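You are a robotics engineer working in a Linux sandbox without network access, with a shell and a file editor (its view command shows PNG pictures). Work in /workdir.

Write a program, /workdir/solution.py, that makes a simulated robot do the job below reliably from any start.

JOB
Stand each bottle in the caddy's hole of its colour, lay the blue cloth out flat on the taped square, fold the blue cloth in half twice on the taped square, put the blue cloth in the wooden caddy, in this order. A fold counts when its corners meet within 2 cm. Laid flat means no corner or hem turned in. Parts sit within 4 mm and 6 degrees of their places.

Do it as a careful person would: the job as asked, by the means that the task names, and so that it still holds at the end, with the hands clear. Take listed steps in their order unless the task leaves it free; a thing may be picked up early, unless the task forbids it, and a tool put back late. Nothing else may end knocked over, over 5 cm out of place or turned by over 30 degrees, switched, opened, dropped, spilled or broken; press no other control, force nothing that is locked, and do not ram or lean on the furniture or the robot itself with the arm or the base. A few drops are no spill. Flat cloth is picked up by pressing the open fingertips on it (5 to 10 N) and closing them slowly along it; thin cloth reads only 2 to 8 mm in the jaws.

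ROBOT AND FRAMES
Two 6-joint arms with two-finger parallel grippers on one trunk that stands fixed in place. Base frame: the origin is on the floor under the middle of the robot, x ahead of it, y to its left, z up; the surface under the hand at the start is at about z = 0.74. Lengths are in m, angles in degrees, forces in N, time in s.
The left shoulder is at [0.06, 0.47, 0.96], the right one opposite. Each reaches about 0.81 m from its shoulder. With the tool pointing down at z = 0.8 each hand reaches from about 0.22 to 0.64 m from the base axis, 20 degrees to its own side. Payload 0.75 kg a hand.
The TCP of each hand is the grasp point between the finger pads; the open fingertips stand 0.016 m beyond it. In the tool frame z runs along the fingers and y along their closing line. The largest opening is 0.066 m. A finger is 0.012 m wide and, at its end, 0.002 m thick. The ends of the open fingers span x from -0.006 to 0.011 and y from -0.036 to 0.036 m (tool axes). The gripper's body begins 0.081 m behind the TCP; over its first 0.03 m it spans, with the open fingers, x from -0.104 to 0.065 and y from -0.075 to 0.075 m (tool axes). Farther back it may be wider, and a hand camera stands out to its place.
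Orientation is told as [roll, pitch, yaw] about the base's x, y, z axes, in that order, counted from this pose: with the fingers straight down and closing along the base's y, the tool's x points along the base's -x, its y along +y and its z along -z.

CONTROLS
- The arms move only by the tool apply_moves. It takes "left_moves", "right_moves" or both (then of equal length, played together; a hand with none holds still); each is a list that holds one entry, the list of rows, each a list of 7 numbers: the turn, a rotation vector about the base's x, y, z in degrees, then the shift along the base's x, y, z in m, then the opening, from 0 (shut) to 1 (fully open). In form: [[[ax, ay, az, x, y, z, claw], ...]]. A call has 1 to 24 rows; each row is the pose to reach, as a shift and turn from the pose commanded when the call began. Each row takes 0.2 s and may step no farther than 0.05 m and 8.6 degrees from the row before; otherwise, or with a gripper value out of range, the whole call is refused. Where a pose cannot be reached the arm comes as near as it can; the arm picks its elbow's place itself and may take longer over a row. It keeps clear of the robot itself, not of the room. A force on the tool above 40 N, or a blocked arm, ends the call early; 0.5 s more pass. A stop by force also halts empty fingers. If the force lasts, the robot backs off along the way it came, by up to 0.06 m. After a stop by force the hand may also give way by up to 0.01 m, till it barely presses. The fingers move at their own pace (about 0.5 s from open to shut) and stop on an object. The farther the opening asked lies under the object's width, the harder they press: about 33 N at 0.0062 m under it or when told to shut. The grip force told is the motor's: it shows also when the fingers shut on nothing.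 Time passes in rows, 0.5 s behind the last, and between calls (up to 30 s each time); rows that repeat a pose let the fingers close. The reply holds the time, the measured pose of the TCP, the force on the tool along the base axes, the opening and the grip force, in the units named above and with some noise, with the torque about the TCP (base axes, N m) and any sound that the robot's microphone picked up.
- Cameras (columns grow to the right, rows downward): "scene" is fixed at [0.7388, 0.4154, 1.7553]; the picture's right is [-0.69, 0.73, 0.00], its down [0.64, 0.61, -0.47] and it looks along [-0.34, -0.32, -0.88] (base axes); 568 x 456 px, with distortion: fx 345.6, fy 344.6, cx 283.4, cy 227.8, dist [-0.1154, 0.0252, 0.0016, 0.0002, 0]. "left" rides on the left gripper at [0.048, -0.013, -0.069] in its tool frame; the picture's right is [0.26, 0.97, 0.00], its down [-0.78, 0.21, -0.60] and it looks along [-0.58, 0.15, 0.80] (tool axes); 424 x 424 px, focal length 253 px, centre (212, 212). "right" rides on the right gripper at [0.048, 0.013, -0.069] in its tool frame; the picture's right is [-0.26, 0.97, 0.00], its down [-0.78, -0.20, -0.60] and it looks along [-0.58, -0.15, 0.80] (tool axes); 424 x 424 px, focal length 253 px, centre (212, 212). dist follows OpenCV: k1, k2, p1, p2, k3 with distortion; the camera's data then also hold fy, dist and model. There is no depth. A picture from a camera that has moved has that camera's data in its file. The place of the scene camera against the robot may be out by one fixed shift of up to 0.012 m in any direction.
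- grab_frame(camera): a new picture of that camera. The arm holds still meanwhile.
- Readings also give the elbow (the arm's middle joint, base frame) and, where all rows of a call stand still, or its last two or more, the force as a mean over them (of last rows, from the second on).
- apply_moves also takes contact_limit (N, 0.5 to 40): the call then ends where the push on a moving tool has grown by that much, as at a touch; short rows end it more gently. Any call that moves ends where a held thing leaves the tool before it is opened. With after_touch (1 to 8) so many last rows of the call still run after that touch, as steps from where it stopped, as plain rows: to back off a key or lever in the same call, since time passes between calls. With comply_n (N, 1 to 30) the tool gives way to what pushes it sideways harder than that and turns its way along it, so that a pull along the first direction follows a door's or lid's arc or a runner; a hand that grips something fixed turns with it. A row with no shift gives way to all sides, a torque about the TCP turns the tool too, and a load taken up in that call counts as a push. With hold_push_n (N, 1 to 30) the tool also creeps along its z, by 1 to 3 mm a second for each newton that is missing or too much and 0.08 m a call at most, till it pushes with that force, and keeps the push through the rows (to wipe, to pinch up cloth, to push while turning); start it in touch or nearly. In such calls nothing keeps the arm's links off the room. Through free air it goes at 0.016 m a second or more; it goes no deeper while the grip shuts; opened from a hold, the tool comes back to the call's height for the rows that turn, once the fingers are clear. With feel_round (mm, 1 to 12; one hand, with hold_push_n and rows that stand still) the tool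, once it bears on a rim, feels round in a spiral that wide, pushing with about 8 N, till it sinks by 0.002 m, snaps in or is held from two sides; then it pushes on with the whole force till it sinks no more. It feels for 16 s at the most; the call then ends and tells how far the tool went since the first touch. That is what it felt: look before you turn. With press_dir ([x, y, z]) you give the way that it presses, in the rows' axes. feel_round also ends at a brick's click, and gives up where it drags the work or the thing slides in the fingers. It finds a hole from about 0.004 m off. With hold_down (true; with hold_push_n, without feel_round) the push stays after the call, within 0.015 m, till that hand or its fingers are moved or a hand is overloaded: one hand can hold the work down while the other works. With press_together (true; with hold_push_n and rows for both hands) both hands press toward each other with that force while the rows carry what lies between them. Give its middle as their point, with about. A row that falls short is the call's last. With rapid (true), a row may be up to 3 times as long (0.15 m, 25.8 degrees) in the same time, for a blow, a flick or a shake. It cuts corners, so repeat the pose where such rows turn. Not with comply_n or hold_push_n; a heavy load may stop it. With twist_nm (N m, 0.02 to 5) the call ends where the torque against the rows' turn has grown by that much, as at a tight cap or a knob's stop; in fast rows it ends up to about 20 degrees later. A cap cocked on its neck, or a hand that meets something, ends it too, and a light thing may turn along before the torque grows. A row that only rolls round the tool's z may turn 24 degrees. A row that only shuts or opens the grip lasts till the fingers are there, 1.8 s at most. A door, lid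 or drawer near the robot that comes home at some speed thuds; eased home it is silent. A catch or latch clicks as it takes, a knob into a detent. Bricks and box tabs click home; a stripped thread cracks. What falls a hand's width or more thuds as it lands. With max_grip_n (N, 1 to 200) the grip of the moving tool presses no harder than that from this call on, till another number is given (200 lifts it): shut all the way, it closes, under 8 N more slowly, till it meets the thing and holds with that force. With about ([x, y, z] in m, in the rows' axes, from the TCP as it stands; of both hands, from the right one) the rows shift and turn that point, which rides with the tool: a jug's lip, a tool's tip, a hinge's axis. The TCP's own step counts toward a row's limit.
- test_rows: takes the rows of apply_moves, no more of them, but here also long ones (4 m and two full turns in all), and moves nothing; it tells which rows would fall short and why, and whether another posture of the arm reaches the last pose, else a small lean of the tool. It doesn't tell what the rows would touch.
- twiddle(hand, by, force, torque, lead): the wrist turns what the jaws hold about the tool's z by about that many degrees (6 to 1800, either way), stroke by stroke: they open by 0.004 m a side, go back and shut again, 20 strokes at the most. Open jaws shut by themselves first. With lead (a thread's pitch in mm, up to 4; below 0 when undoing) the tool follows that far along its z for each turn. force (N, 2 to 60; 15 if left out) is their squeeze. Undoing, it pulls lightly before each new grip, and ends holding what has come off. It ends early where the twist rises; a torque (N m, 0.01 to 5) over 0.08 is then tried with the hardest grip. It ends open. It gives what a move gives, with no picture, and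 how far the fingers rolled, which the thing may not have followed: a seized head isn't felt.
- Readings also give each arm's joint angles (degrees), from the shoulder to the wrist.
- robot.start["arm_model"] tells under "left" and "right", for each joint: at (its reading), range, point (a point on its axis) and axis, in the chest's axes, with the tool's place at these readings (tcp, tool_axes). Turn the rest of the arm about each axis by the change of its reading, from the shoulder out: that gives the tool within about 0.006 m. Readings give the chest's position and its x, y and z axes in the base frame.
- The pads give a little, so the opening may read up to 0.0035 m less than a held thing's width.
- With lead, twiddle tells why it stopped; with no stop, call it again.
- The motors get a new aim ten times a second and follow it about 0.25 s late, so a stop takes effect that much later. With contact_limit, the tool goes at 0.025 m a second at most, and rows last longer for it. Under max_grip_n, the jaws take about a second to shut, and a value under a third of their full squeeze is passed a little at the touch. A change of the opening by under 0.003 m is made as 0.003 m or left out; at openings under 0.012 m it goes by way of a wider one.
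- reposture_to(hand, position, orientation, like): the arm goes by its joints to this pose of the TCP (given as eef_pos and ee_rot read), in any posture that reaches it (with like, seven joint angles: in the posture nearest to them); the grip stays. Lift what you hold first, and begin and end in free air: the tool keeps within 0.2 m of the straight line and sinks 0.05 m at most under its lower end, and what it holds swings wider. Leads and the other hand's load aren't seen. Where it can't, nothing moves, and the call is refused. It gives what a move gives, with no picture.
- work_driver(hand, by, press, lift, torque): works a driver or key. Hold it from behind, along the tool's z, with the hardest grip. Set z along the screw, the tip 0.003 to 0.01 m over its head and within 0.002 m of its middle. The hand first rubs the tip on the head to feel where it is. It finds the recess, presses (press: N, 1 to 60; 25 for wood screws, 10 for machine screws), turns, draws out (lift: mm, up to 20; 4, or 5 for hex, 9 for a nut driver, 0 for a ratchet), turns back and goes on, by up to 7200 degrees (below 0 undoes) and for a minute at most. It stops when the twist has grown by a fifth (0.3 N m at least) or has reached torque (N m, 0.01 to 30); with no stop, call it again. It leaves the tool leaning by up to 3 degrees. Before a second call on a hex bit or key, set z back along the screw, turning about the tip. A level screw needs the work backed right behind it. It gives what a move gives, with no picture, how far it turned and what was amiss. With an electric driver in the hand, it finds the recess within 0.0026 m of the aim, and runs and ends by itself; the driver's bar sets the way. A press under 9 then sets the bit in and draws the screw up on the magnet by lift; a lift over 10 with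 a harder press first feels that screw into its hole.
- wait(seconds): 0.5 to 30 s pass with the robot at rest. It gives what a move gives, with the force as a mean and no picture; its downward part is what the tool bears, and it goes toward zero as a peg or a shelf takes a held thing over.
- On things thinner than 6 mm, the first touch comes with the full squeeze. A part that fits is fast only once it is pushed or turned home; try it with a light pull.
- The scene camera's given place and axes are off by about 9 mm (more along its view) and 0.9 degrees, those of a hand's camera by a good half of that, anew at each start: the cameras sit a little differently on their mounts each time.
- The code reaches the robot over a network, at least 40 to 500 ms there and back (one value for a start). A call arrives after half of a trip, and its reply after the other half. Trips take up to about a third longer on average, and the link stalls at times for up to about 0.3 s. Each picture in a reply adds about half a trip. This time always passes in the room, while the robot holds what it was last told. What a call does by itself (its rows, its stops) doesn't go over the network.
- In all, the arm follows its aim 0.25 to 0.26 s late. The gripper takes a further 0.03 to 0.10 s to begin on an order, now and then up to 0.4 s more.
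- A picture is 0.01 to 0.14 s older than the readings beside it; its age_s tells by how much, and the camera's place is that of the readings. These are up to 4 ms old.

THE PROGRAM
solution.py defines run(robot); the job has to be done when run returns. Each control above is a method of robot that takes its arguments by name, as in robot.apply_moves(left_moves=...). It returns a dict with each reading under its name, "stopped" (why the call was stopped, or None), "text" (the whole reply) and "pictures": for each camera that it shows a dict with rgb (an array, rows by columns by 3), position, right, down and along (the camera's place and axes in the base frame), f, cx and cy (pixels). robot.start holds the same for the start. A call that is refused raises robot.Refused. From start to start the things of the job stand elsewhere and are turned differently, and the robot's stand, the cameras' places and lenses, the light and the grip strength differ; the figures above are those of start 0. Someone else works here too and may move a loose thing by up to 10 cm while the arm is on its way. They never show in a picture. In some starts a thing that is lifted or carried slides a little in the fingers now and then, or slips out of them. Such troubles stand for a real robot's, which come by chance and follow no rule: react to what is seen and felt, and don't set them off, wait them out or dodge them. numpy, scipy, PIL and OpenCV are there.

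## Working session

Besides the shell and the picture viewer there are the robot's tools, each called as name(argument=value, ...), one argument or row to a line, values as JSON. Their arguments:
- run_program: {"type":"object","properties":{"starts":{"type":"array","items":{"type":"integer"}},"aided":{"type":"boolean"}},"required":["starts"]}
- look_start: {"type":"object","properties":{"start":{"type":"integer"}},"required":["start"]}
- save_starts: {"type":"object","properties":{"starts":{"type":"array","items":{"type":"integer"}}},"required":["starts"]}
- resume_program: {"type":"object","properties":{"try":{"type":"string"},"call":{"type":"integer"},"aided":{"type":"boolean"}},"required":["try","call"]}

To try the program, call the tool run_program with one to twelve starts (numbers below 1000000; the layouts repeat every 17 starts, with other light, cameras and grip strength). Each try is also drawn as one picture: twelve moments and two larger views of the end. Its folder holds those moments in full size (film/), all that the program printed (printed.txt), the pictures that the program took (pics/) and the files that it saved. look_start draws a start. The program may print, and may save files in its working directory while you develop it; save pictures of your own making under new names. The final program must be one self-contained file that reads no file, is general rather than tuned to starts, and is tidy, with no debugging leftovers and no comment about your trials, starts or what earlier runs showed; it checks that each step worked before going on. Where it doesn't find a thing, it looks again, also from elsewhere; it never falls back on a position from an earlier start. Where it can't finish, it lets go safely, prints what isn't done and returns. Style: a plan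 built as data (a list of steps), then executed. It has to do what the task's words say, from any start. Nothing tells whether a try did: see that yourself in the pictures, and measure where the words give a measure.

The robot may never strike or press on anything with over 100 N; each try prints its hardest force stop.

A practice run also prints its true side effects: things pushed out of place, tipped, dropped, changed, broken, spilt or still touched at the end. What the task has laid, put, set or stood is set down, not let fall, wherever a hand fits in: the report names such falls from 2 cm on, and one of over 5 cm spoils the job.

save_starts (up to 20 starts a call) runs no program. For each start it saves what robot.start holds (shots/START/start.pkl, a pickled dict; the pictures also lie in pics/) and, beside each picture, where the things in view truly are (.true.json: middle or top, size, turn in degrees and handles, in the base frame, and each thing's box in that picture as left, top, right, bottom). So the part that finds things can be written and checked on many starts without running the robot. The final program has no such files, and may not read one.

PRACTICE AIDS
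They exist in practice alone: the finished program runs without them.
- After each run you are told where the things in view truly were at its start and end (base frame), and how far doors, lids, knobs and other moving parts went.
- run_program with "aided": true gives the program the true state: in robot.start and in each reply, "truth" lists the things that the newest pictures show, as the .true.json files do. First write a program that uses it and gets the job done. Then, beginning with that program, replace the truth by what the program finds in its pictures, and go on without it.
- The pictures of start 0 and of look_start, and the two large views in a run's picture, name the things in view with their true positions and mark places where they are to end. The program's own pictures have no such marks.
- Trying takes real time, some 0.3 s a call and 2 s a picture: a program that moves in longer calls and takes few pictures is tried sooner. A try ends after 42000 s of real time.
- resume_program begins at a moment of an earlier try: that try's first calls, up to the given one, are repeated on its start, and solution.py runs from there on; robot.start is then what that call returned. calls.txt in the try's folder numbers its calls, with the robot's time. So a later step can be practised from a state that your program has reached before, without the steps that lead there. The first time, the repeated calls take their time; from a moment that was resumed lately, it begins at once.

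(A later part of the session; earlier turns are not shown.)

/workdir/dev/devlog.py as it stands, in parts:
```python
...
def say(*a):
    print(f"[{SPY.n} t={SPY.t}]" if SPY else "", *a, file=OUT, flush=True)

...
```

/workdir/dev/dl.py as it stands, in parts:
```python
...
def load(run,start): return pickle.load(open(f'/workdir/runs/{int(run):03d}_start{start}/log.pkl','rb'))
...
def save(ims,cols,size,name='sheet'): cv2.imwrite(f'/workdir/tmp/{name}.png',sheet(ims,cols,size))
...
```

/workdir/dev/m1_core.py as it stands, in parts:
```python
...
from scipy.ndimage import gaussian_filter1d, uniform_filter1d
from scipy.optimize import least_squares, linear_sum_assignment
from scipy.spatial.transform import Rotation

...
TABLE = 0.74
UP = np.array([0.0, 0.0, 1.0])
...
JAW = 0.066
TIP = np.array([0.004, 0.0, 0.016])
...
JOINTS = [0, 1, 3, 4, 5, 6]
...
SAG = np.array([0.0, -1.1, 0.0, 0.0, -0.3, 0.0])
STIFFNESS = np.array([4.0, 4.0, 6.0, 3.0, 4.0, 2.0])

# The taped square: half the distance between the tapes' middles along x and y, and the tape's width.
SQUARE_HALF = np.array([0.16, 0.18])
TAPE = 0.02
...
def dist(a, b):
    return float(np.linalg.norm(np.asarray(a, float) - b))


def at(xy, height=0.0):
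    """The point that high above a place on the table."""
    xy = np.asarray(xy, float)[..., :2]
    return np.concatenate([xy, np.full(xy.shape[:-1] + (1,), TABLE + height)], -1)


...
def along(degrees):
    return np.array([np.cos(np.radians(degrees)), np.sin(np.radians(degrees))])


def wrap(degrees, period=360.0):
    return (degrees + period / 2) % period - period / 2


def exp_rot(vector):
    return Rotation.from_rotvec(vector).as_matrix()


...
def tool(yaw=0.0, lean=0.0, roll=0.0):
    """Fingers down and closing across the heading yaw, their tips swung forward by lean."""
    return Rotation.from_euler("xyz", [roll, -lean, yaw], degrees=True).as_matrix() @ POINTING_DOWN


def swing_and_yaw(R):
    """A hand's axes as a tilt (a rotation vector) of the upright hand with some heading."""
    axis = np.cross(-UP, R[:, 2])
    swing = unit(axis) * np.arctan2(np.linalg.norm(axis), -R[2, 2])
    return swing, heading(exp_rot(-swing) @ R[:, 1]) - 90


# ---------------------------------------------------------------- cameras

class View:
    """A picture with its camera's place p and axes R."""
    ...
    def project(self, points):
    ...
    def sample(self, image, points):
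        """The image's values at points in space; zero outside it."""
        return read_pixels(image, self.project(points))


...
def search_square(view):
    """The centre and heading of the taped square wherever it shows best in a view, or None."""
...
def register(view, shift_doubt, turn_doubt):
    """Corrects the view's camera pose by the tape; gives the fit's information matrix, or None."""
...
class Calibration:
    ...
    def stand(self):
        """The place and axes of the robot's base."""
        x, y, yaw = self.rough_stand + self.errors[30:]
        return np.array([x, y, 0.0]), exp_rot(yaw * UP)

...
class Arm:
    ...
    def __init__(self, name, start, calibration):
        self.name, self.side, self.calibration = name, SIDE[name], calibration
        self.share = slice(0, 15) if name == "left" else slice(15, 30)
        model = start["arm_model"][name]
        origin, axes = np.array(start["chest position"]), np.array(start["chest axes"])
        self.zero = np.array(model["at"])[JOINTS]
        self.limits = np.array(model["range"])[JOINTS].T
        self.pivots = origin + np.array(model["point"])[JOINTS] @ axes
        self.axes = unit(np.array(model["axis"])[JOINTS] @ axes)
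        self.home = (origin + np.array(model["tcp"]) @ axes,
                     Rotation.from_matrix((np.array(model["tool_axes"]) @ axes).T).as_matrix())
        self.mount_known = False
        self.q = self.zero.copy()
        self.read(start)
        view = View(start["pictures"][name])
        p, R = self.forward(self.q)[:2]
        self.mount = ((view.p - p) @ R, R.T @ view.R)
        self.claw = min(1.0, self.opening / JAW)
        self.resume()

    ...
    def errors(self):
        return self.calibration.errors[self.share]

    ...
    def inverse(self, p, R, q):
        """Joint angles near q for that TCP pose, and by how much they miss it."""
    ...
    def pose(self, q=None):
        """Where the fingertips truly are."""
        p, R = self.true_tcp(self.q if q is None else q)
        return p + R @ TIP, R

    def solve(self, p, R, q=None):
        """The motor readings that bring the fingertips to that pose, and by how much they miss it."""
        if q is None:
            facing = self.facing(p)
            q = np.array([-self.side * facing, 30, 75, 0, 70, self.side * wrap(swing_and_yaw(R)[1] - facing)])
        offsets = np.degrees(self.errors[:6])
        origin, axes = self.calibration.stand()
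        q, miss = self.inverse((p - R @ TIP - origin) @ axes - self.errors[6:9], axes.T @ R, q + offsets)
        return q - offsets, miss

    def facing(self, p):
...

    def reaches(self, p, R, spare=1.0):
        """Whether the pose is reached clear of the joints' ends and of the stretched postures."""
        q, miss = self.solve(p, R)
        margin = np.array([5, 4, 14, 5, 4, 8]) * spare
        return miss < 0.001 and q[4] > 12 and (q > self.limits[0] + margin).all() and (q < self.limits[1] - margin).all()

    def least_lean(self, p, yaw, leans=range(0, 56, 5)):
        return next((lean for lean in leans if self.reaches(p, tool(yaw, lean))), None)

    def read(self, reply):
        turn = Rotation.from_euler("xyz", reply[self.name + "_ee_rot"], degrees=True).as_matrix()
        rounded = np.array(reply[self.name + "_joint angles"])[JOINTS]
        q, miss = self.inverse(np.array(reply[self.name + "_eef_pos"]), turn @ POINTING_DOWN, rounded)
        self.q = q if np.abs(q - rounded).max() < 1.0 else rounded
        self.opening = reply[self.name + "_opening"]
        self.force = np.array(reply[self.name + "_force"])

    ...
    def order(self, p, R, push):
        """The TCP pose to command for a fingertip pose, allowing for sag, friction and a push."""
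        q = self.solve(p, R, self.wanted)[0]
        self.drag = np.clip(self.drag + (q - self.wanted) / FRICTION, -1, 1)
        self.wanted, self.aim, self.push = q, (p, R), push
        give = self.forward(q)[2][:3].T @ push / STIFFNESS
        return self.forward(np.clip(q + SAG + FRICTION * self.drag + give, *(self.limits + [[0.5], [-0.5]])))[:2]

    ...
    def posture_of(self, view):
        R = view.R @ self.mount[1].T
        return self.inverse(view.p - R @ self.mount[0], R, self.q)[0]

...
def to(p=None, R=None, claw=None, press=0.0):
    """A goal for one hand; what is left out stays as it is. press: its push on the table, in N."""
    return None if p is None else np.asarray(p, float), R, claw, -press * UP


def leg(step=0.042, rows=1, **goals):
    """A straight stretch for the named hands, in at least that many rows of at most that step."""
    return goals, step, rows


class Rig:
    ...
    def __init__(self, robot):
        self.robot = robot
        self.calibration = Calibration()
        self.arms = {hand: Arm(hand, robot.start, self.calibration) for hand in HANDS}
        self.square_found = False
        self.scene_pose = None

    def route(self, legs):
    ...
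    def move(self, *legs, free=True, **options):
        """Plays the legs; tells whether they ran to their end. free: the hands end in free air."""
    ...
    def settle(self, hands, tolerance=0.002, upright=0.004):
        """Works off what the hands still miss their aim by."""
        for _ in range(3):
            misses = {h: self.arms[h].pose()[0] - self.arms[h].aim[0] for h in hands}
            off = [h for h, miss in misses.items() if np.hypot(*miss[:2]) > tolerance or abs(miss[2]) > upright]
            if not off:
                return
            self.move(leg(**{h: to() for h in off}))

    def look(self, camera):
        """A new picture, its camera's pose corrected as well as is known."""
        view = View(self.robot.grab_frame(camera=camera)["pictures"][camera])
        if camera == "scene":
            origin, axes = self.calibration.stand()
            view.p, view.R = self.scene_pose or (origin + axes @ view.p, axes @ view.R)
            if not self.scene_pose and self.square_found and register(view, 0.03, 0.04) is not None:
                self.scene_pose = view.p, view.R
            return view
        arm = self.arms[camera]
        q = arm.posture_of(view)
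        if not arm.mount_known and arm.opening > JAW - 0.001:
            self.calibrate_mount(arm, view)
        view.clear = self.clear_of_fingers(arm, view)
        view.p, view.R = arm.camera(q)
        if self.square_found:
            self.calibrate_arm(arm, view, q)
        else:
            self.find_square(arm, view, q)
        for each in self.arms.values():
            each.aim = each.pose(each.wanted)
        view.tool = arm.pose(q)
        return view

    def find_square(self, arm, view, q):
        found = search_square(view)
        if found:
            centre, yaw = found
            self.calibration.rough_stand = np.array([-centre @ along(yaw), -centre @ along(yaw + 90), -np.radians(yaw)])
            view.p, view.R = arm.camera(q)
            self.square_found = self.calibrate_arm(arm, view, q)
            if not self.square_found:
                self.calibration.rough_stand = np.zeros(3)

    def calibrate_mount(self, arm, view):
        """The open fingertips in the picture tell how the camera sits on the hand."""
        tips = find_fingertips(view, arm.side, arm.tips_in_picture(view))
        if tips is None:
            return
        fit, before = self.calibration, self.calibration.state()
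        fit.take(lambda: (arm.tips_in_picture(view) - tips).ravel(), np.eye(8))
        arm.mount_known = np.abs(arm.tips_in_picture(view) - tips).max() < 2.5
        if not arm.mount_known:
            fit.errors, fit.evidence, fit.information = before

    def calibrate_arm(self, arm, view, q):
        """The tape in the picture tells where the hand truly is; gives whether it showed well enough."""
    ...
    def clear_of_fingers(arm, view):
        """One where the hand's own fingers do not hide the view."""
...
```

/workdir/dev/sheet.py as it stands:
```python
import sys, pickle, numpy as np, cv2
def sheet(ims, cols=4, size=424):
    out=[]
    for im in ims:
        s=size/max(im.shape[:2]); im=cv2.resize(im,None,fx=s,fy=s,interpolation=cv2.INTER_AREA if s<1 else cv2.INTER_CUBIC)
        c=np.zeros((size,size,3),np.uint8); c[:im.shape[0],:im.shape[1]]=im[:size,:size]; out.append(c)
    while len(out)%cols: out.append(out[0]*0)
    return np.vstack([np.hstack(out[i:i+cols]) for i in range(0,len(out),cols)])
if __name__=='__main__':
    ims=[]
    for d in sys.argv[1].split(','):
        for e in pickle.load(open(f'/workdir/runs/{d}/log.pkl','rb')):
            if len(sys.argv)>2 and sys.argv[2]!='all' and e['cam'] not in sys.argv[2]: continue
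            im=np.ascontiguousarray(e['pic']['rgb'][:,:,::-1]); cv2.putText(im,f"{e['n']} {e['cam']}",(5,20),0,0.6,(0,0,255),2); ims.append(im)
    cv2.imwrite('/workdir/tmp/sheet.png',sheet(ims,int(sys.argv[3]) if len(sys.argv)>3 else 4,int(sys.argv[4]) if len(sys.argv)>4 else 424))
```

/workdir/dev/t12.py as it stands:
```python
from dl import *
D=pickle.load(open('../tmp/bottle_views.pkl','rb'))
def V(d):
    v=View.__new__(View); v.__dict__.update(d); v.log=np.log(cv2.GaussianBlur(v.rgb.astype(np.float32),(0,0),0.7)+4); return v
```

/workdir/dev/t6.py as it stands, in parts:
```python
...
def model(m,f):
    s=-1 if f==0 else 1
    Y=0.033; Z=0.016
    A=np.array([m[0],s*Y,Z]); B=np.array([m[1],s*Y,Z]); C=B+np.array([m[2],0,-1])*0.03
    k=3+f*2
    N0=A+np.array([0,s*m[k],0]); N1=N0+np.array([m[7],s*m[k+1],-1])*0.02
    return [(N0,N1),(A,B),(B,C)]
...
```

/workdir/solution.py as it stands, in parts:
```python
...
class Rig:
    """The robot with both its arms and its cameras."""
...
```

View /workdir/start0/pics/000_scene.png

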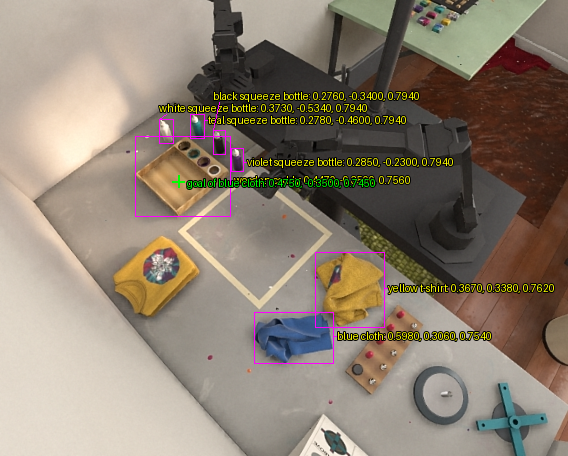

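```bash
cd /workdir; python3 dev/dl.py 6 0,2,3,4 c0l:plan,c1l:plan,c2l:plan,c3l:plan,c4l:plan,c5l:plan 6 300; cat dev/t11.py dev/t13.py; python3 - <<'E'
import pickle
d=pickle.load(open('/workdir/runs/006_start0/calls.pkl','rb'))
import pprint
for x in d['start']['truth']:
    print(x)
E
```

```text
from dl import *
class Fake:
    def __init__(s,start): s.start=start
    def grab_frame(s,camera): return {'pictures':{camera:s.pic}}
out={}
for st in [0,1,2,3,4,5,6,7,8,9,11,16]:
    d=pickle.load(open(f'../runs/004_start{st}/calls.pkl','rb')); L=pickle.load(open(f'../runs/004_start{st}/log.pkl','rb'))
    f=Fake(d['start']); rig=Rig(f)
    order=[e for e in L if e['cam']=='right' and e['n']>=34][:4]+[e for e in L if e['cam']=='right' and e['n']<34]
    vs=[]
    for e in order:
        f.pic=e['pic']
        for a in rig.arms.values(): a.read(e['state'])
        v=rig.look('right')
        if e['n']<34: vs.append(dict(v.__dict__))
    import json
    t=json.load(open(f'../shots/{st}/pics/000_scene.true.json')); t=t if isinstance(t,list) else t['things']
    t=t+[x for e in L for x in (e['truth'] or [])]
    o=np.array([0.482 if st==11 else 0.432,0])
    B={x['name'].split()[0]:np.array(x['centre'][:2])-o for x in t if 'bottle' in x['name']}
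    for v in vs: v.pop('log')
    out[st]=dict(views=vs,bottles=B)
pickle.dump(out,open('../tmp/bottle_views.pkl','wb'))
from t12 import *
import time
for st,d in D.items():
    vs=[V(x) for x in d['views']]
    for ks in ((0,),(2,3),(8,9),(5,6)):
        views=[vs[k] for k in ks]; t=time.time()
        f=find_bottles(views,(-0.05,-0.4),0.24); t1=time.time()-t
        c=find_caddy(views,(0,-0.35),0.2); 
        if c: c.read_colours(views)
        print(st,ks,f'{t1:.1f} {time.time()-t-t1:.1f}',' '.join(f"{k[0]}:"+(f"{np.round((f[k]-d['bottles'][k])*1000,1)}"+f"{bottle_score(views,f[k][None])[0]:.2f}" if k in f else f"--({bottle_score(views,d['bottles'][k][None])[0]:.2f})") for k in COLOURS).replace('  ',' '),'|',c and (np.round((c.middle-[-0.0675,-0.35])*1000,1).tolist(),round(float(c.yaw),1),''.join(x[0] for x in c.colours),round(float(c.score(views)[0]),2)))
{'name': 'white squeeze bottle', 'centre': [0.373, -0.534, 0.794], 'size': [0.034, 0.034, 0.108], 'yaw': 179.0, 'tilt': 0, 'foot_top_z': [0.74, 0.848]}
{'name': 'violet squeeze bottle', 'centre': [0.285, -0.23, 0.794], 'size': [0.034, 0.034, 0.108], 'yaw': 158.0, 'tilt': 0, 'foot_top_z': [0.74, 0.848]}
{'name': 'teal squeeze bottle', 'centre': [0.278, -0.46, 0.794], 'size': [0.034, 0.034, 0.108], 'yaw': 123.0, 'tilt': 0, 'foot_top_z': [0.74, 0.848]}
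{'name': 'black squeeze bottle', 'centre': [0.276, -0.34, 0.794], 'size': [0.034, 0.034, 0.108], 'yaw': 120.0, 'tilt': 0, 'foot_top_z': [0.74, 0.848]}
{'name': 'blue cloth', 'centre': [0.598, 0.306, 0.754], 'corners': [[0.63, 0.215, 0.745], [0.686, 0.298, 0.746], [0.543, 0.421, 0.741], [0.49, 0.329, 0.748]], 'top_z': 0.79, 'own_corners': [[0.627, 0.316, 0.741], [0.674, 0.26, 0.743], [0.549, 0.376, 0.774], [0.543, 0.421, 0.741]], 'lies_open': 0.31}
{'name': 'taped square', 'top': [0.432, 0.0, 0.74], 'size': [0.38, 0.34], 'yaw': -90.0}
{'name': 'wooden caddy', 'top': [0.475, -0.35, 0.745], 'size': [0.226, 0.169], 'yaw': -90.0}
{'name': 'yellow t-shirt', 'centre': [0.367, 0.338, 0.762], 'corners': [[0.398, 0.232, 0.75], [0.484, 0.393, 0.745], [0.349, 0.449, 0.755], [0.272, 0.334, 0.756]], 'top_z': 0.805, 'own_corners': [[0.344, 0.389, 0.743], [0.373, 0.334, 0.742], [0.305, 0.306, 0.741], [0.482, 0.382, 0.741]], 'lies_open': 0.22, 'neck': [0.402, 0.293, 0.742]}
{'name': 'wooden caddy', 'centre': [0.447, -0.35, 0.756], 'size': [0.236, 0.236, 0.032], 'yaw': -90.0, 'tilt': 0, 'foot_top_z': [0.74, 0.772]}
```

View /workdir/tmp/sheet.png

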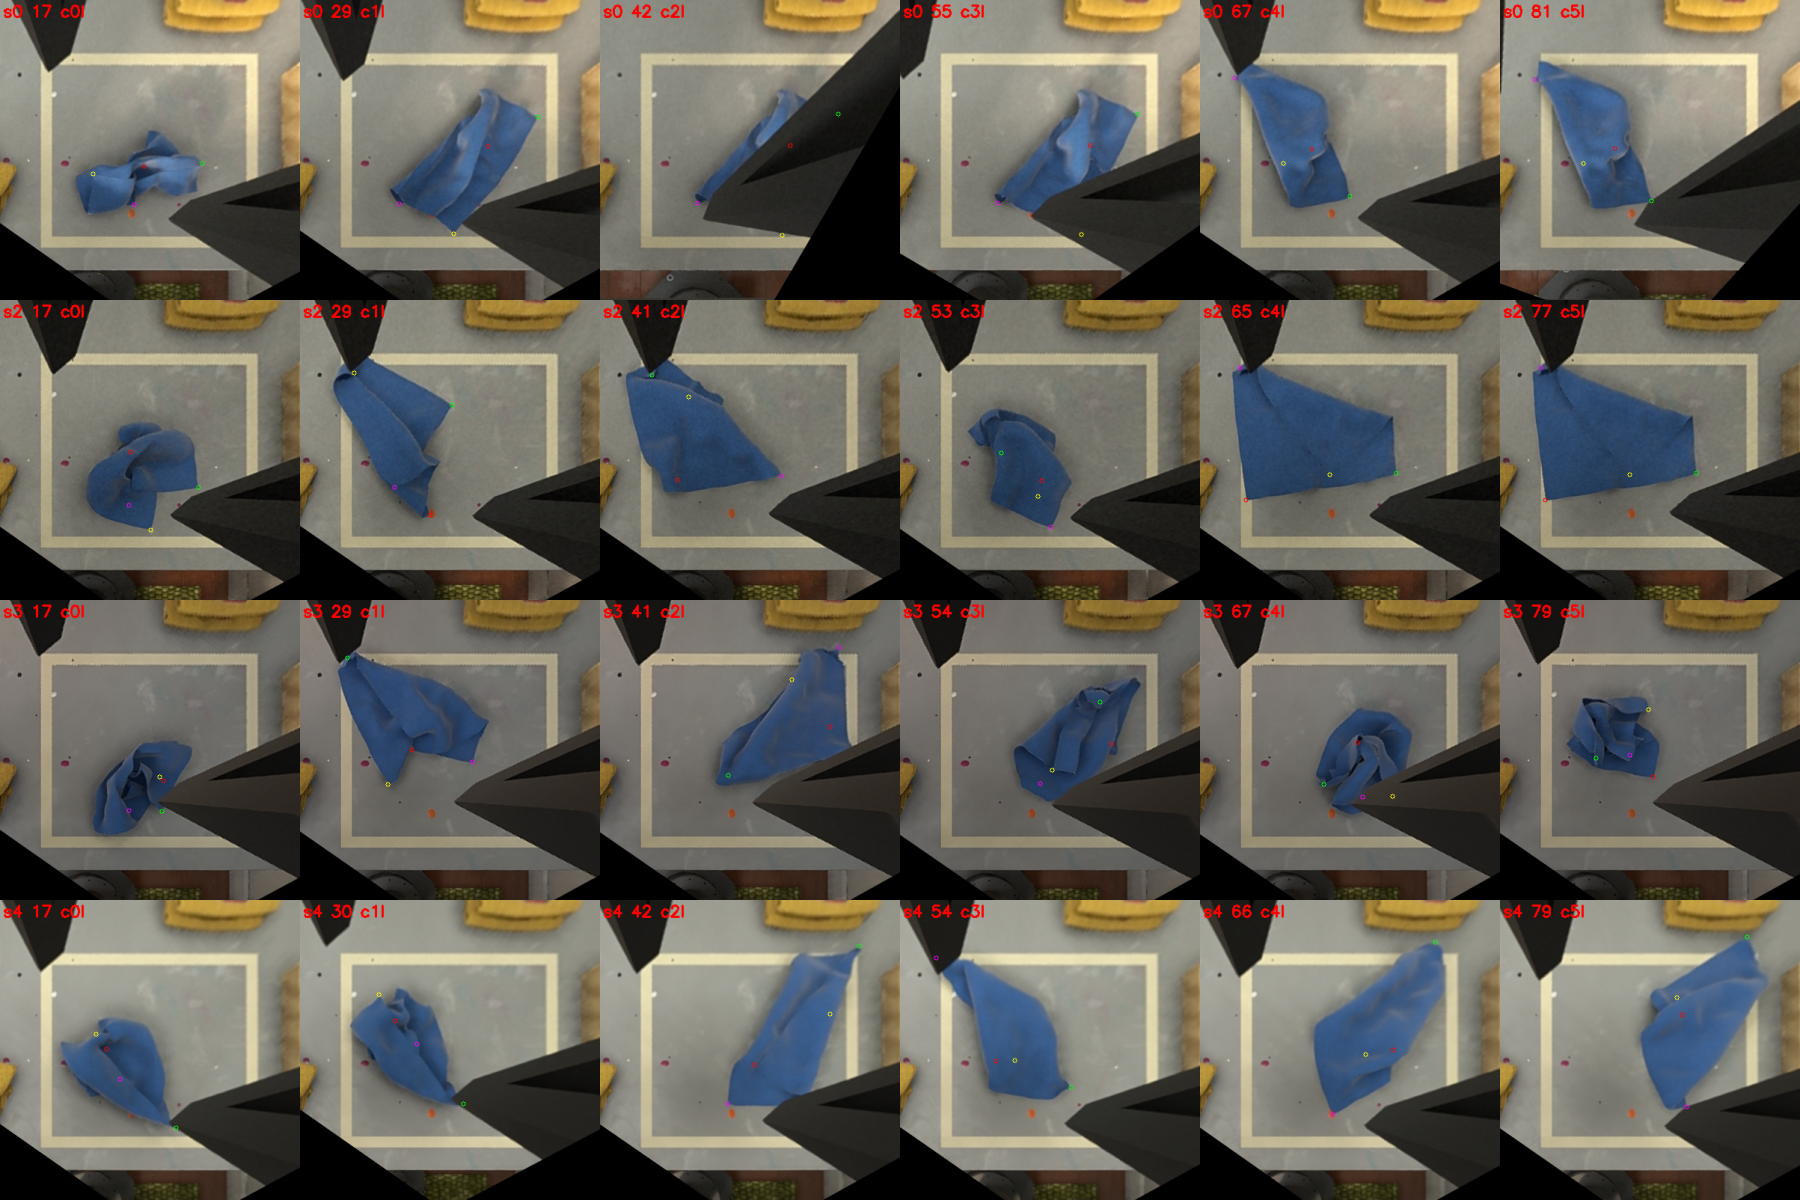

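```bash
cd /workdir/dev; cat > t14.py <<'E'
from dl import *
import time
class Fake:
    def __init__(s,start): s.start=start
    def grab_frame(s,camera): return {'pictures':{camera:s.pic}}
ims=[]
for st in range(17):
    s=pickle.load(open(f'../shots/{st}/start.pkl','rb'))
    out=[]
    for cam in ('left','right','scene'):
        v=View(s['pictures'][cam]); t=time.time(); f=search_square(v)
        out.append(None if f is None else (np.round(f[0],3).tolist(),float(f[1])))
    print(st,out,round(time.time()-t,2))
for st in (1,6,16):
    d=pickle.load(open(f'../runs/004_start{st}/calls.pkl','rb')); L=pickle.load(open(f'../runs/004_start{st}/log.pkl','rb'))
    f=Fake(d['start']); rig=Rig(f)
    for e in [e for e in L if e['cam']=='right' and e['n']>=34][:4]:
        f.pic=e['pic']
        for a in rig.arms.values(): a.read(e['state'])
        v=rig.look('right'); print(st,e['n'],rig.square_found,rig.arms['right'].mount_known,rig.calibration.stand()[0],np.degrees(rig.calibration.errors[15:21]).round(1))
        ims.append(v.rgb[...,::-1].copy())
save(ims,4,300)
E
python3 t14.py
```

```text
0 [([0.44, -0.012], 0.0), None, ([0.432, -0.008], 0.0)] 0.14
1 [([0.456, 0.008], 4.0), None, ([0.444, -0.004], 0.0)] 0.15
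2 [([0.416, -0.028], 0.0), ([0.44, -0.024], -2.0), ([0.448, 0.02], 0.0)] 0.17
3 [([0.404, -0.012], -2.0), None, ([0.432, -0.024], 0.0)] 0.16
4 [([0.424, 0.012], -4.0), None, ([0.452, -0.004], 0.0)] 0.17
5 [([0.444, -0.028], 2.0), None, ([0.444, 0.012], 0.0)] 0.14
6 [([0.436, -0.024], 2.0), None, ([0.436, 0.0], 0.0)] 0.15
7 [([0.432, 0.008], -2.0), None, ([0.436, 0.004], 0.0)] 0.14
8 [([0.432, 0.036], -4.0), None, ([0.436, 0.004], 0.0)] 0.14
9 [([0.44, 0.016], -2.0), None, ([0.44, -0.02], 0.0)] 0.15
10 [([0.444, 0.024], 6.0), None, ([0.432, -0.008], 0.0)] 0.14
11 [([0.488, 0.016], -2.0), None, ([0.46, 0.0], 0.0)] 0.15
12 [([0.46, 0.008], 0.0), None, ([0.424, 0.012], 2.0)] 0.16
13 [([0.416, 0.012], 2.0), None, ([0.424, -0.004], 0.0)] 0.16
14 [([0.432, 0.012], -2.0), None, ([0.444, 0.008], 0.0)] 0.16
15 [([0.432, -0.016], 6.0), None, ([0.448, -0.016], 0.0)] 0.16
16 [([0.452, 0.028], 2.0), None, ([0.436, 0.024], 0.0)] 0.16
1 34 False True [0. 0. 0.] [0. 0. 0. 0. 0. 0.]
1 37 False True [0. 0. 0.] [0. 0. 0. 0. 0. 0.]
1 40 False True [0. 0. 0.] [0. 0. 0. 0. 0. 0.]
1 43 False True [0. 0. 0.] [0. 0. 0. 0. 0. 0.]
6 34 False True [0. 0. 0.] [0. 0. 0. 0. 0. 0.]
6 37 False True [0. 0. 0.] [0. 0. 0. 0. 0. 0.]
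6 40 False True [0. 0. 0.] [0. 0. 0. 0. 0. 0.]
6 43 False True [0. 0. 0.] [0. 0. 0. 0. 0. 0.]
16 34 False True [0. 0. 0.] [0. 0. 0. 0. 0. 0.]
16 37 False True [0. 0. 0.] [0. 0. 0. 0. 0. 0.]
16 40 False True [0. 0. 0.] [0. 0. 0. 0. 0. 0.]
16 43 False True [0. 0. 0.] [0. 0. 0. 0. 0. 0.]
```

```bash
cd /workdir/dev; mkdir -p old; cp m1_core.py old/m1_core_v1.py; mv m4_cloth.py old/; python3 - <<'E'
s=open('m1_core.py').read()
def rep(a,b,n=1):
    global s
    assert s.count(a)==n,(a,s.count(a)); s=s.replace(a,b)
rep('''from scipy.optimize import least_squares, linear_sum_assignment
''','''from scipy.optimize import brentq, least_squares, linear_sum_assignment
from scipy.spatial.distance import cdist
''')
rep('''STIFFNESS = np.array([4.0, 4.0, 6.0, 3.0, 4.0, 2.0])
''','''STIFFNESS = np.array([4.0, 4.0, 6.0, 3.0, 4.0, 2.0])
# How far the wrist may go from the shoulder, and how far the elbow stays bent (degrees).
SPAN, LEAST_BEND = 0.597, 17.0
''')
rep('''# ---------------------------------------------------------------- cameras
''','''def hand_shape(p, R, opening=JAW):
    """Points on the fingers, the camera, the body and the wrist of a hand."""
    fingers = [(x * (0.0085 + 0.15 * h), y * (opening / 2 + thick), h) for h in np.arange(0, 0.09, 0.02)
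               for x in (-1, 1) for y in (-1, 1) for thick in (0, 0.003 + 0.5 * h)]
    camera = product((0.03, 0.05, 0.07), (-0.03, 0, 0.03), (0.068,))
    body = product(np.linspace(-0.108, 0.061, 7), np.linspace(-0.075, 0.075, 7), (0.097, 0.127))
    wrist = product((-0.05, 0, 0.05), (-0.05, 0, 0.05), (0.16, 0.19, 0.22, 0.25))
    return p + (np.array([*fingers, *camera, *body, *wrist]) * [1, 1, -1]) @ R.T


# ---------------------------------------------------------------- cameras
''')
rep('''        self.limits = np.array(model["range"])[JOINTS].T
''','''        self.limits = np.array(model["range"], float)[JOINTS].T
        self.limits[0, 2] = LEAST_BEND
''')
rep('''        self.mount_known = False
''','''        self.wrist = -TIP - UP * ((self.home[0] - self.pivots[4]) @ self.home[1][:, 2])
        self.mount_known = False
''')
rep('''        """The motor readings that bring the fingertips to that pose, and by how much they miss it."""
        if q is None:
            facing = self.facing(p)
            q = np.array([-self.side * facing, 30, 75, 0, 70, self.side * wrap(swing_and_yaw(R)[1] - facing)])
        offsets = np.degrees(self.errors[:6])
        origin, axes = self.calibration.stand()
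        q, miss = self.inverse((p - R @ TIP - origin) @ axes - self.errors[6:9], axes.T @ R, q + offsets)
        return q - offsets, miss
''','''        """The motor readings (near q) that bring the fingertips to that pose, and by how much they miss it."""
        facing, offsets = self.facing(p), np.degrees(self.errors[:6])
        usual = np.array([-self.side * facing, 30, 75, 0, 70, self.side * wrap(swing_and_yaw(R)[1] - facing)])
        origin, axes = self.calibration.stand()
        goal = (p - R @ TIP - origin) @ axes - self.errors[6:9], axes.T @ R
        best = self.inverse(*goal, usual if q is None else q + offsets)
        if q is not None and best[1] > 0.003:
            best = min(best, self.inverse(*goal, usual), key=lambda found: found[1])
        return best[0] - offsets, best[1]

    def overreach(self, p, R):
        return dist(p + R @ self.wrist, self.shoulder) - SPAN

    def eased(self, p, R):
        """The axes R, tilted outward just as far as the arm's length needs."""
        across = np.r_[along(self.facing(p) - 90), 0]

        def excess(angle):
            return self.overreach(p, exp_rot(across * angle) @ R)

        if excess(0.0) <= 0:
            return R
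        return exp_rot(across * (brentq(excess, 0.0, 1.0, xtol=1e-4) if excess(1.0) < 0 else 1.0)) @ R
''')
rep('''    def reaches(self, p, R, spare=1.0):
        """Whether the pose is reached clear of the joints' ends and of the stretched postures."""
        q, miss = self.solve(p, R)
        margin = np.array([5, 4, 14, 5, 4, 8]) * spare
        return miss < 0.001 and q[4] > 12 and (q > self.limits[0] + margin).all() and (q < self.limits[1] - margin).all()

    def least_lean(self, p, yaw, leans=range(0, 56, 5)):
        return next((lean for lean in leans if self.reaches(p, tool(yaw, lean))), None)
''','''    def reaches(self, p, R):
        """Whether the pose is reached clear of the joints' ends and of the stretched postures."""
        if self.overreach(p, R) > -0.004:
            return False
        q, miss = self.solve(p, R)
        margin = np.array([5, 4, 4, 5, 4, 10])
        return miss < 0.001 and q[4] > 12 and (q > self.limits[0] + margin).all() and (q < self.limits[1] - margin).all()
''')
rep('''        q = self.solve(p, R, self.wanted)[0]
''','''        q = self.solve(p, self.eased(p, R), self.wanted)[0]
''')
rep('''        self.square_found = False
        self.scene_pose = None
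''','''        self.square_found = False
''')
rep('''            self.move(leg(**{h: to() for h in off}))
''','''            self.move(leg(**{h: to() for h in off}))

    def press(self, hands, force):
        """Presses the fingertips down from just over the table; gives for each hand the push to ask for."""
        asked = dict.fromkeys(hands, force)
        for _ in range(4):
            self.move(leg(rows=2, **{h: to(press=asked[h]) for h in hands}), leg(**{h: to(press=asked[h]) for h in hands}))
            lacking = {h: force + FRICTION_FORCE - self.arms[h].force[2] for h in hands}
            say("press", asked, {h: (self.arms[h].force.tolist(), round(self.arms[h].pose()[0][2] - TABLE, 4)) for h in hands})  #dev
            if all(-5 < lack < 2 for lack in lacking.values()):
                break
            asked = {h: float(np.clip(asked[h] + 0.8 * lacking[h], 1, 2.5 * force)) for h in hands}
        return asked
''')
rep('''STIFFNESS = np.array([4.0, 4.0, 6.0, 3.0, 4.0, 2.0])
''','''STIFFNESS = np.array([4.0, 4.0, 6.0, 3.0, 4.0, 2.0])
FRICTION_FORCE = 3.0
''')
a=s.index('    def look(self, camera):'); b=s.index('    def calibrate_mount(')
s=s[:a]+'''    def look(self, camera):
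        """A new picture, its camera's pose corrected as well as is known."""
        view = View(self.robot.grab_frame(camera=camera)["pictures"][camera])
        if camera == "scene":
            origin, axes = self.calibration.stand()
            view.p, view.R = origin + axes @ view.p, axes @ view.R
            if self.square_found:
                register(view, 0.03, 0.04)
            return view
        arm = self.arms[camera]
        q = arm.posture_of(view)
        if not arm.mount_known and arm.opening > JAW - 0.001:
            self.calibrate_mount(arm, view)
        view.clear = self.clear_of_fingers(arm, view)
        view.p, view.R = arm.camera(q)
        if self.square_found:
            arm.calibrations += self.calibrate_arm(arm, view, q)
            self.take_new_bearings()
        view.tool = arm.pose(q)
        return view

    def take_new_bearings(self):
        for arm in self.arms.values():
            arm.aim = arm.pose(arm.wanted)

    def find_square(self, camera):
        """Looks for the taped square, from whose middle all positions are told from then on."""
        found = search_square(self.look(camera))
        if found:
            centre, yaw = found
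            self.calibration.rough_stand = np.array([-centre @ along(yaw), -centre @ along(yaw + 90), -np.radians(yaw)])
            self.square_found = True
            self.take_new_bearings()
        return self.square_found

'''+s[b:]
rep('''        self.mount_known = False
''','''        self.mount_known, self.calibrations = False, 0
''')
open('m1_core.py','w').write(s)
E
cat > t15.py <<'E'
from dl import *
s=pickle.load(open('../shots/0/start.pkl','rb'))
class F: start=s
rig=Rig(F); rig.calibration.rough_stand=np.array([-0.432,0,0])
L,Rr=rig.arms['left'],rig.arms['right']; print(L.wrist,L.shoulder,L.limits)
def cover(arm,p,R,pts):
    q,m=arm.solve(p,R); v=View(s['pictures'][arm.name]); v.clear=rig.clear_of_fingers(arm,v); v.p,v.R=arm.camera(q)
    return (v.sample(v.clear,pts)>0.99).mean(),q,v.p
sq=at(np.stack(np.meshgrid(np.linspace(-.2,.2,30),np.linspace(-.23,.23,30)),-1).reshape(-1,2))
res=[]
for stand in (-0.432,):
  for x,y,z,yaw,lean in product((-0.2,-0.17,-0.14),(0.14,0.17,0.2),(1.02,1.06,1.1),(-25,-35,-45),(-10,-15,-20,-25,-30)):
    p,R=np.array([x,y,z]),tool(yaw,lean)
    if not L.reaches(p,R): continue
    c,q,cp=cover(L,p,R,sq); gap=2*hand_shape(p,R)[:,1].min()
    if gap>0.06: res.append((round(c,3),x,y,z,yaw,lean,round(gap,3),q.round(),cp.round(2)))
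for r in sorted(res,key=lambda r:-r[0])[:8]: print(r)
for z in (1.02,1.06): print([r for r in sorted(res,key=lambda r:-r[0]) if r[3]==z][:2])
reg=at(np.stack(np.meshgrid(np.linspace(-.19,-0.03,20),np.linspace(-.6,-.19,30)),-1).reshape(-1,2),0.08)
res=[]
for x,y,z,yaw,lean in product((-0.24,-0.2,-0.16,-0.12),(-0.58,-0.52,-0.46,-0.4,-0.34,-0.28,-0.22),(0.98,1.04),(-90,-45,0,45,90),(0,-10,-20,-30)):
    p,R=np.array([x,y,z]),tool(yaw,lean)
    if not Rr.reaches(p,R): continue
    c,q,cp=cover(Rr,p,R,reg); res.append((round(c,3),x,y,z,yaw,lean,q.round(),cp.round(2)))
for yaw in (-90,-45,0,45,90): 
    for r in [r for r in sorted(res,key=lambda r:-r[0]) if r[4]==yaw][:3]: print(r)
E
python3 t15.py
```

```text
[-0.004  -0.     -0.2157] [-0.3716  0.4699  0.9602] [[-175. -104.   17. -175. -105. -175.]
 [ 175.   70.  178.  175.  126.  175.]]
(np.float64(0.866), -0.2, 0.2, 1.1, -45, -20, np.float64(0.089), array([ 55.,   8.,  72.,   4., 120.,  11.]), array([-0.22,  0.2 ,  1.2 ]))
(np.float64(0.853), -0.2, 0.2, 1.1, -45, -15, np.float64(0.1), array([ 56.,   5.,  75.,   3., 115.,  11.]), array([-0.22,  0.21,  1.19]))
(np.float64(0.852), -0.2, 0.2, 1.06, -45, -20, np.float64(0.089), array([ 55.,   7.,  81.,   4., 112.,  11.]), array([-0.22,  0.2 ,  1.16]))
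(np.float64(0.842), -0.2, 0.2, 1.06, -45, -15, np.float64(0.1), array([ 56.,   4.,  84.,   3., 107.,  11.]), array([-0.22,  0.21,  1.15]))
(np.float64(0.838), -0.2, 0.2, 1.06, -45, -25, np.float64(0.08), array([ 55.,  10.,  78.,   5., 116.,  11.]), array([-0.21,  0.19,  1.16]))
(np.float64(0.838), -0.2, 0.2, 1.1, -45, -10, np.float64(0.112), array([ 56.,   1.,  79.,   2., 110.,  12.]), array([-0.23,  0.21,  1.19]))
(np.float64(0.832), -0.2, 0.2, 1.02, -45, -20, np.float64(0.089), array([ 55.,   7.,  88.,   4., 104.,  10.]), array([-0.22,  0.2 ,  1.12]))
(np.float64(0.824), -0.2, 0.2, 1.06, -45, -10, np.float64(0.112), array([ 56.,   0.,  88.,   2., 102.,  11.]), array([-0.23,  0.21,  1.15]))
[(np.float64(0.832), -0.2, 0.2, 1.02, -45, -20, np.float64(0.089), array([ 55.,   7.,  88.,   4., 104.,  10.]), array([-0.22,  0.2 ,  1.12])), (np.float64(0.823), -0.2, 0.2, 1.02, -45, -15, np.float64(0.1), array([56.,  4., 92.,  3., 99., 11.]), array([-0.22,  0.21,  1.11]))]
[(np.float64(0.852), -0.2, 0.2, 1.06, -45, -20, np.float64(0.089), array([ 55.,   7.,  81.,   4., 112.,  11.]), array([-0.22,  0.2 ,  1.16])), (np.float64(0.842), -0.2, 0.2, 1.06, -45, -15, np.float64(0.1), array([ 56.,   4.,  84.,   3., 107.,  11.]), array([-0.22,  0.21,  1.15]))]
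(np.float64(0.982), -0.12, -0.22, 1.04, -90, 0, array([ 44.,  -1.,  93.,   0.,  89., 134.]), array([-0.11, -0.18,  1.12]))
(np.float64(0.982), -0.12, -0.22, 1.04, -90, -10, array([ 40.,  -6.,  99.,   8.,  81., 129.]), array([-0.11, -0.19,  1.13]))
(np.float64(0.98), -0.12, -0.28, 1.04, -90, -20, array([ 24., -16., 110.,  19.,  78., 111.]), array([-0.11, -0.27,  1.13]))
(np.float64(0.95), -0.2, -0.28, 1.04, -45, 0, array([ 47., -19., 111.,   0.,  89.,  92.]), array([-0.22, -0.24,  1.12]))
(np.float64(0.943), -0.2, -0.22, 1.04, -45, -20, array([ 41., -11., 106.,  20.,  87.,  84.]), array([-0.2 , -0.2 ,  1.13]))
(np.float64(0.94), -0.2, -0.22, 1.04, -45, 0, array([ 55., -11., 103.,   0.,  88., 100.]), array([-0.22, -0.18,  1.12]))
(np.float64(0.873), -0.12, -0.34, 1.04, 0, 0, array([ 27., -14., 106.,   0.,  88.,  27.]), array([-0.16, -0.33,  1.12]))
(np.float64(0.858), -0.16, -0.34, 1.04, 0, 0, array([ 31., -20., 111.,   0.,  89.,  31.]), array([-0.2 , -0.33,  1.12]))
(np.float64(0.857), -0.12, -0.4, 1.04, 0, 0, array([ 15., -18., 109.,   0.,  88.,  15.]), array([-0.16, -0.39,  1.12]))
(np.float64(0.952), -0.12, -0.28, 1.04, 45, -30, array([ 39.,  13.,  79.,  -3., 117.,  -7.]), array([-0.13, -0.27,  1.13]))
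(np.float64(0.937), -0.16, -0.34, 1.04, 45, -20, array([ 35.,  -6., 101.,  -4., 105., -11.]), array([-0.18, -0.34,  1.13]))
(np.float64(0.93), -0.2, -0.4, 1.04, 45, -10, array([ 26., -26., 116.,  -3.,  99., -19.]), array([-0.23, -0.41,  1.13]))
(np.float64(1.0), -0.16, -0.58, 1.04, 90, 0, array([ -27.,  -23.,  114.,   -0.,   89., -117.]), array([-0.17, -0.62,  1.12]))
(np.float64(1.0), -0.16, -0.58, 1.04, 90, -10, array([ -18.,  -26.,  117.,  -10.,   86., -108.]), array([-0.17, -0.61,  1.13]))
(np.float64(1.0), -0.16, -0.58, 1.04, 90, -20, array([ -9., -27., 120., -20.,  85., -97.]), array([-0.17, -0.59,  1.13]))
```

```bash
cd /workdir/dev; cat > t16.py <<'E'
from dl import *
s=pickle.load(open('../shots/0/start.pkl','rb'))
class F: start=s
rig=Rig(F); rig.calibration.rough_stand=np.array([-0.432,0,0])
L,Rr=rig.arms['left'],rig.arms['right']
ims=[]
def show(arm,p,R):
    q,m=arm.solve(np.array(p),R); v=View(s['pictures'][arm.name]); v.clear=rig.clear_of_fingers(arm,v); v.p,v.R=arm.camera(q)
    im=(v.rgb[...,::-1]*(0.6+0.4*v.clear[...,None])).astype(np.uint8).copy()
    cs,_=cv2.findContours(v.clear.astype(np.uint8),0,1); cv2.drawContours(im,cs,-1,(0,255,0),1)
    P=v.project(at(np.array([[-.17,-.19],[-.17,.19],[.17,.19],[.17,-.19]]))).astype(np.int32); cv2.polylines(im,[P],True,(0,0,255),2)
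    ims.append(im); print(arm.reaches(np.array(p),R),q.round(),v.p,v.R[:,2])
show(L,[-0.2,0.2,1.06],tool(-45,-20)); show(L,[-0.17,0.17,1.06],tool(-45,-20)); show(L,[-0.26,0.2,1.06],tool(-45,-20)); show(Rr,[-0.2,-0.2,1.06],tool(45,-20))
show(L,[-0.26,0.14,1.06],tool(-20,-20)); show(L,[-0.05,0.28,1.06],tool(-80,-20));  show(L,[-0.1,0.12,1.06],tool(-45,0)); show(Rr,[-0.05,-0.28,1.06],tool(80,-20))
save(ims,4,400)
E
python3 t16.py
```

```text
True [ 55.   7.  81.   4. 112.  11.] [-0.2179  0.1994  1.1553] [ 0.2986 -0.0833 -0.9507]
True [ 54.  16.  69.   3. 115.  10.] [-0.1879  0.1694  1.1553] [ 0.2986 -0.0833 -0.9507]
True [ 63.   1.  89.   6. 109.  19.] [-0.2779  0.1994  1.1553] [ 0.2986 -0.0833 -0.9507]
True [ 55.   7.  81.   4. 112.  11.] [-0.217  -0.1989  1.1538] [ 0.298   0.0809 -0.9511]
True [ 63.   8.  79.  14. 107.  45.] [-0.2759  0.1319  1.1553] [ 0.3058  0.0507 -0.9507]
True [ 38.  14.  72. -14. 109. -44.] [-0.065   0.2897  1.1553] [ 0.1968 -0.2395 -0.9507]
True [ 52.  18.  62.   0. 100.   7.] [-0.1404  0.1419  1.1454] [ 0.517  -0.3017 -0.8011]
True [ 39.  14.  72. -14. 109. -44.] [-0.0645 -0.2889  1.1538] [ 0.1977  0.2372 -0.9511]
```

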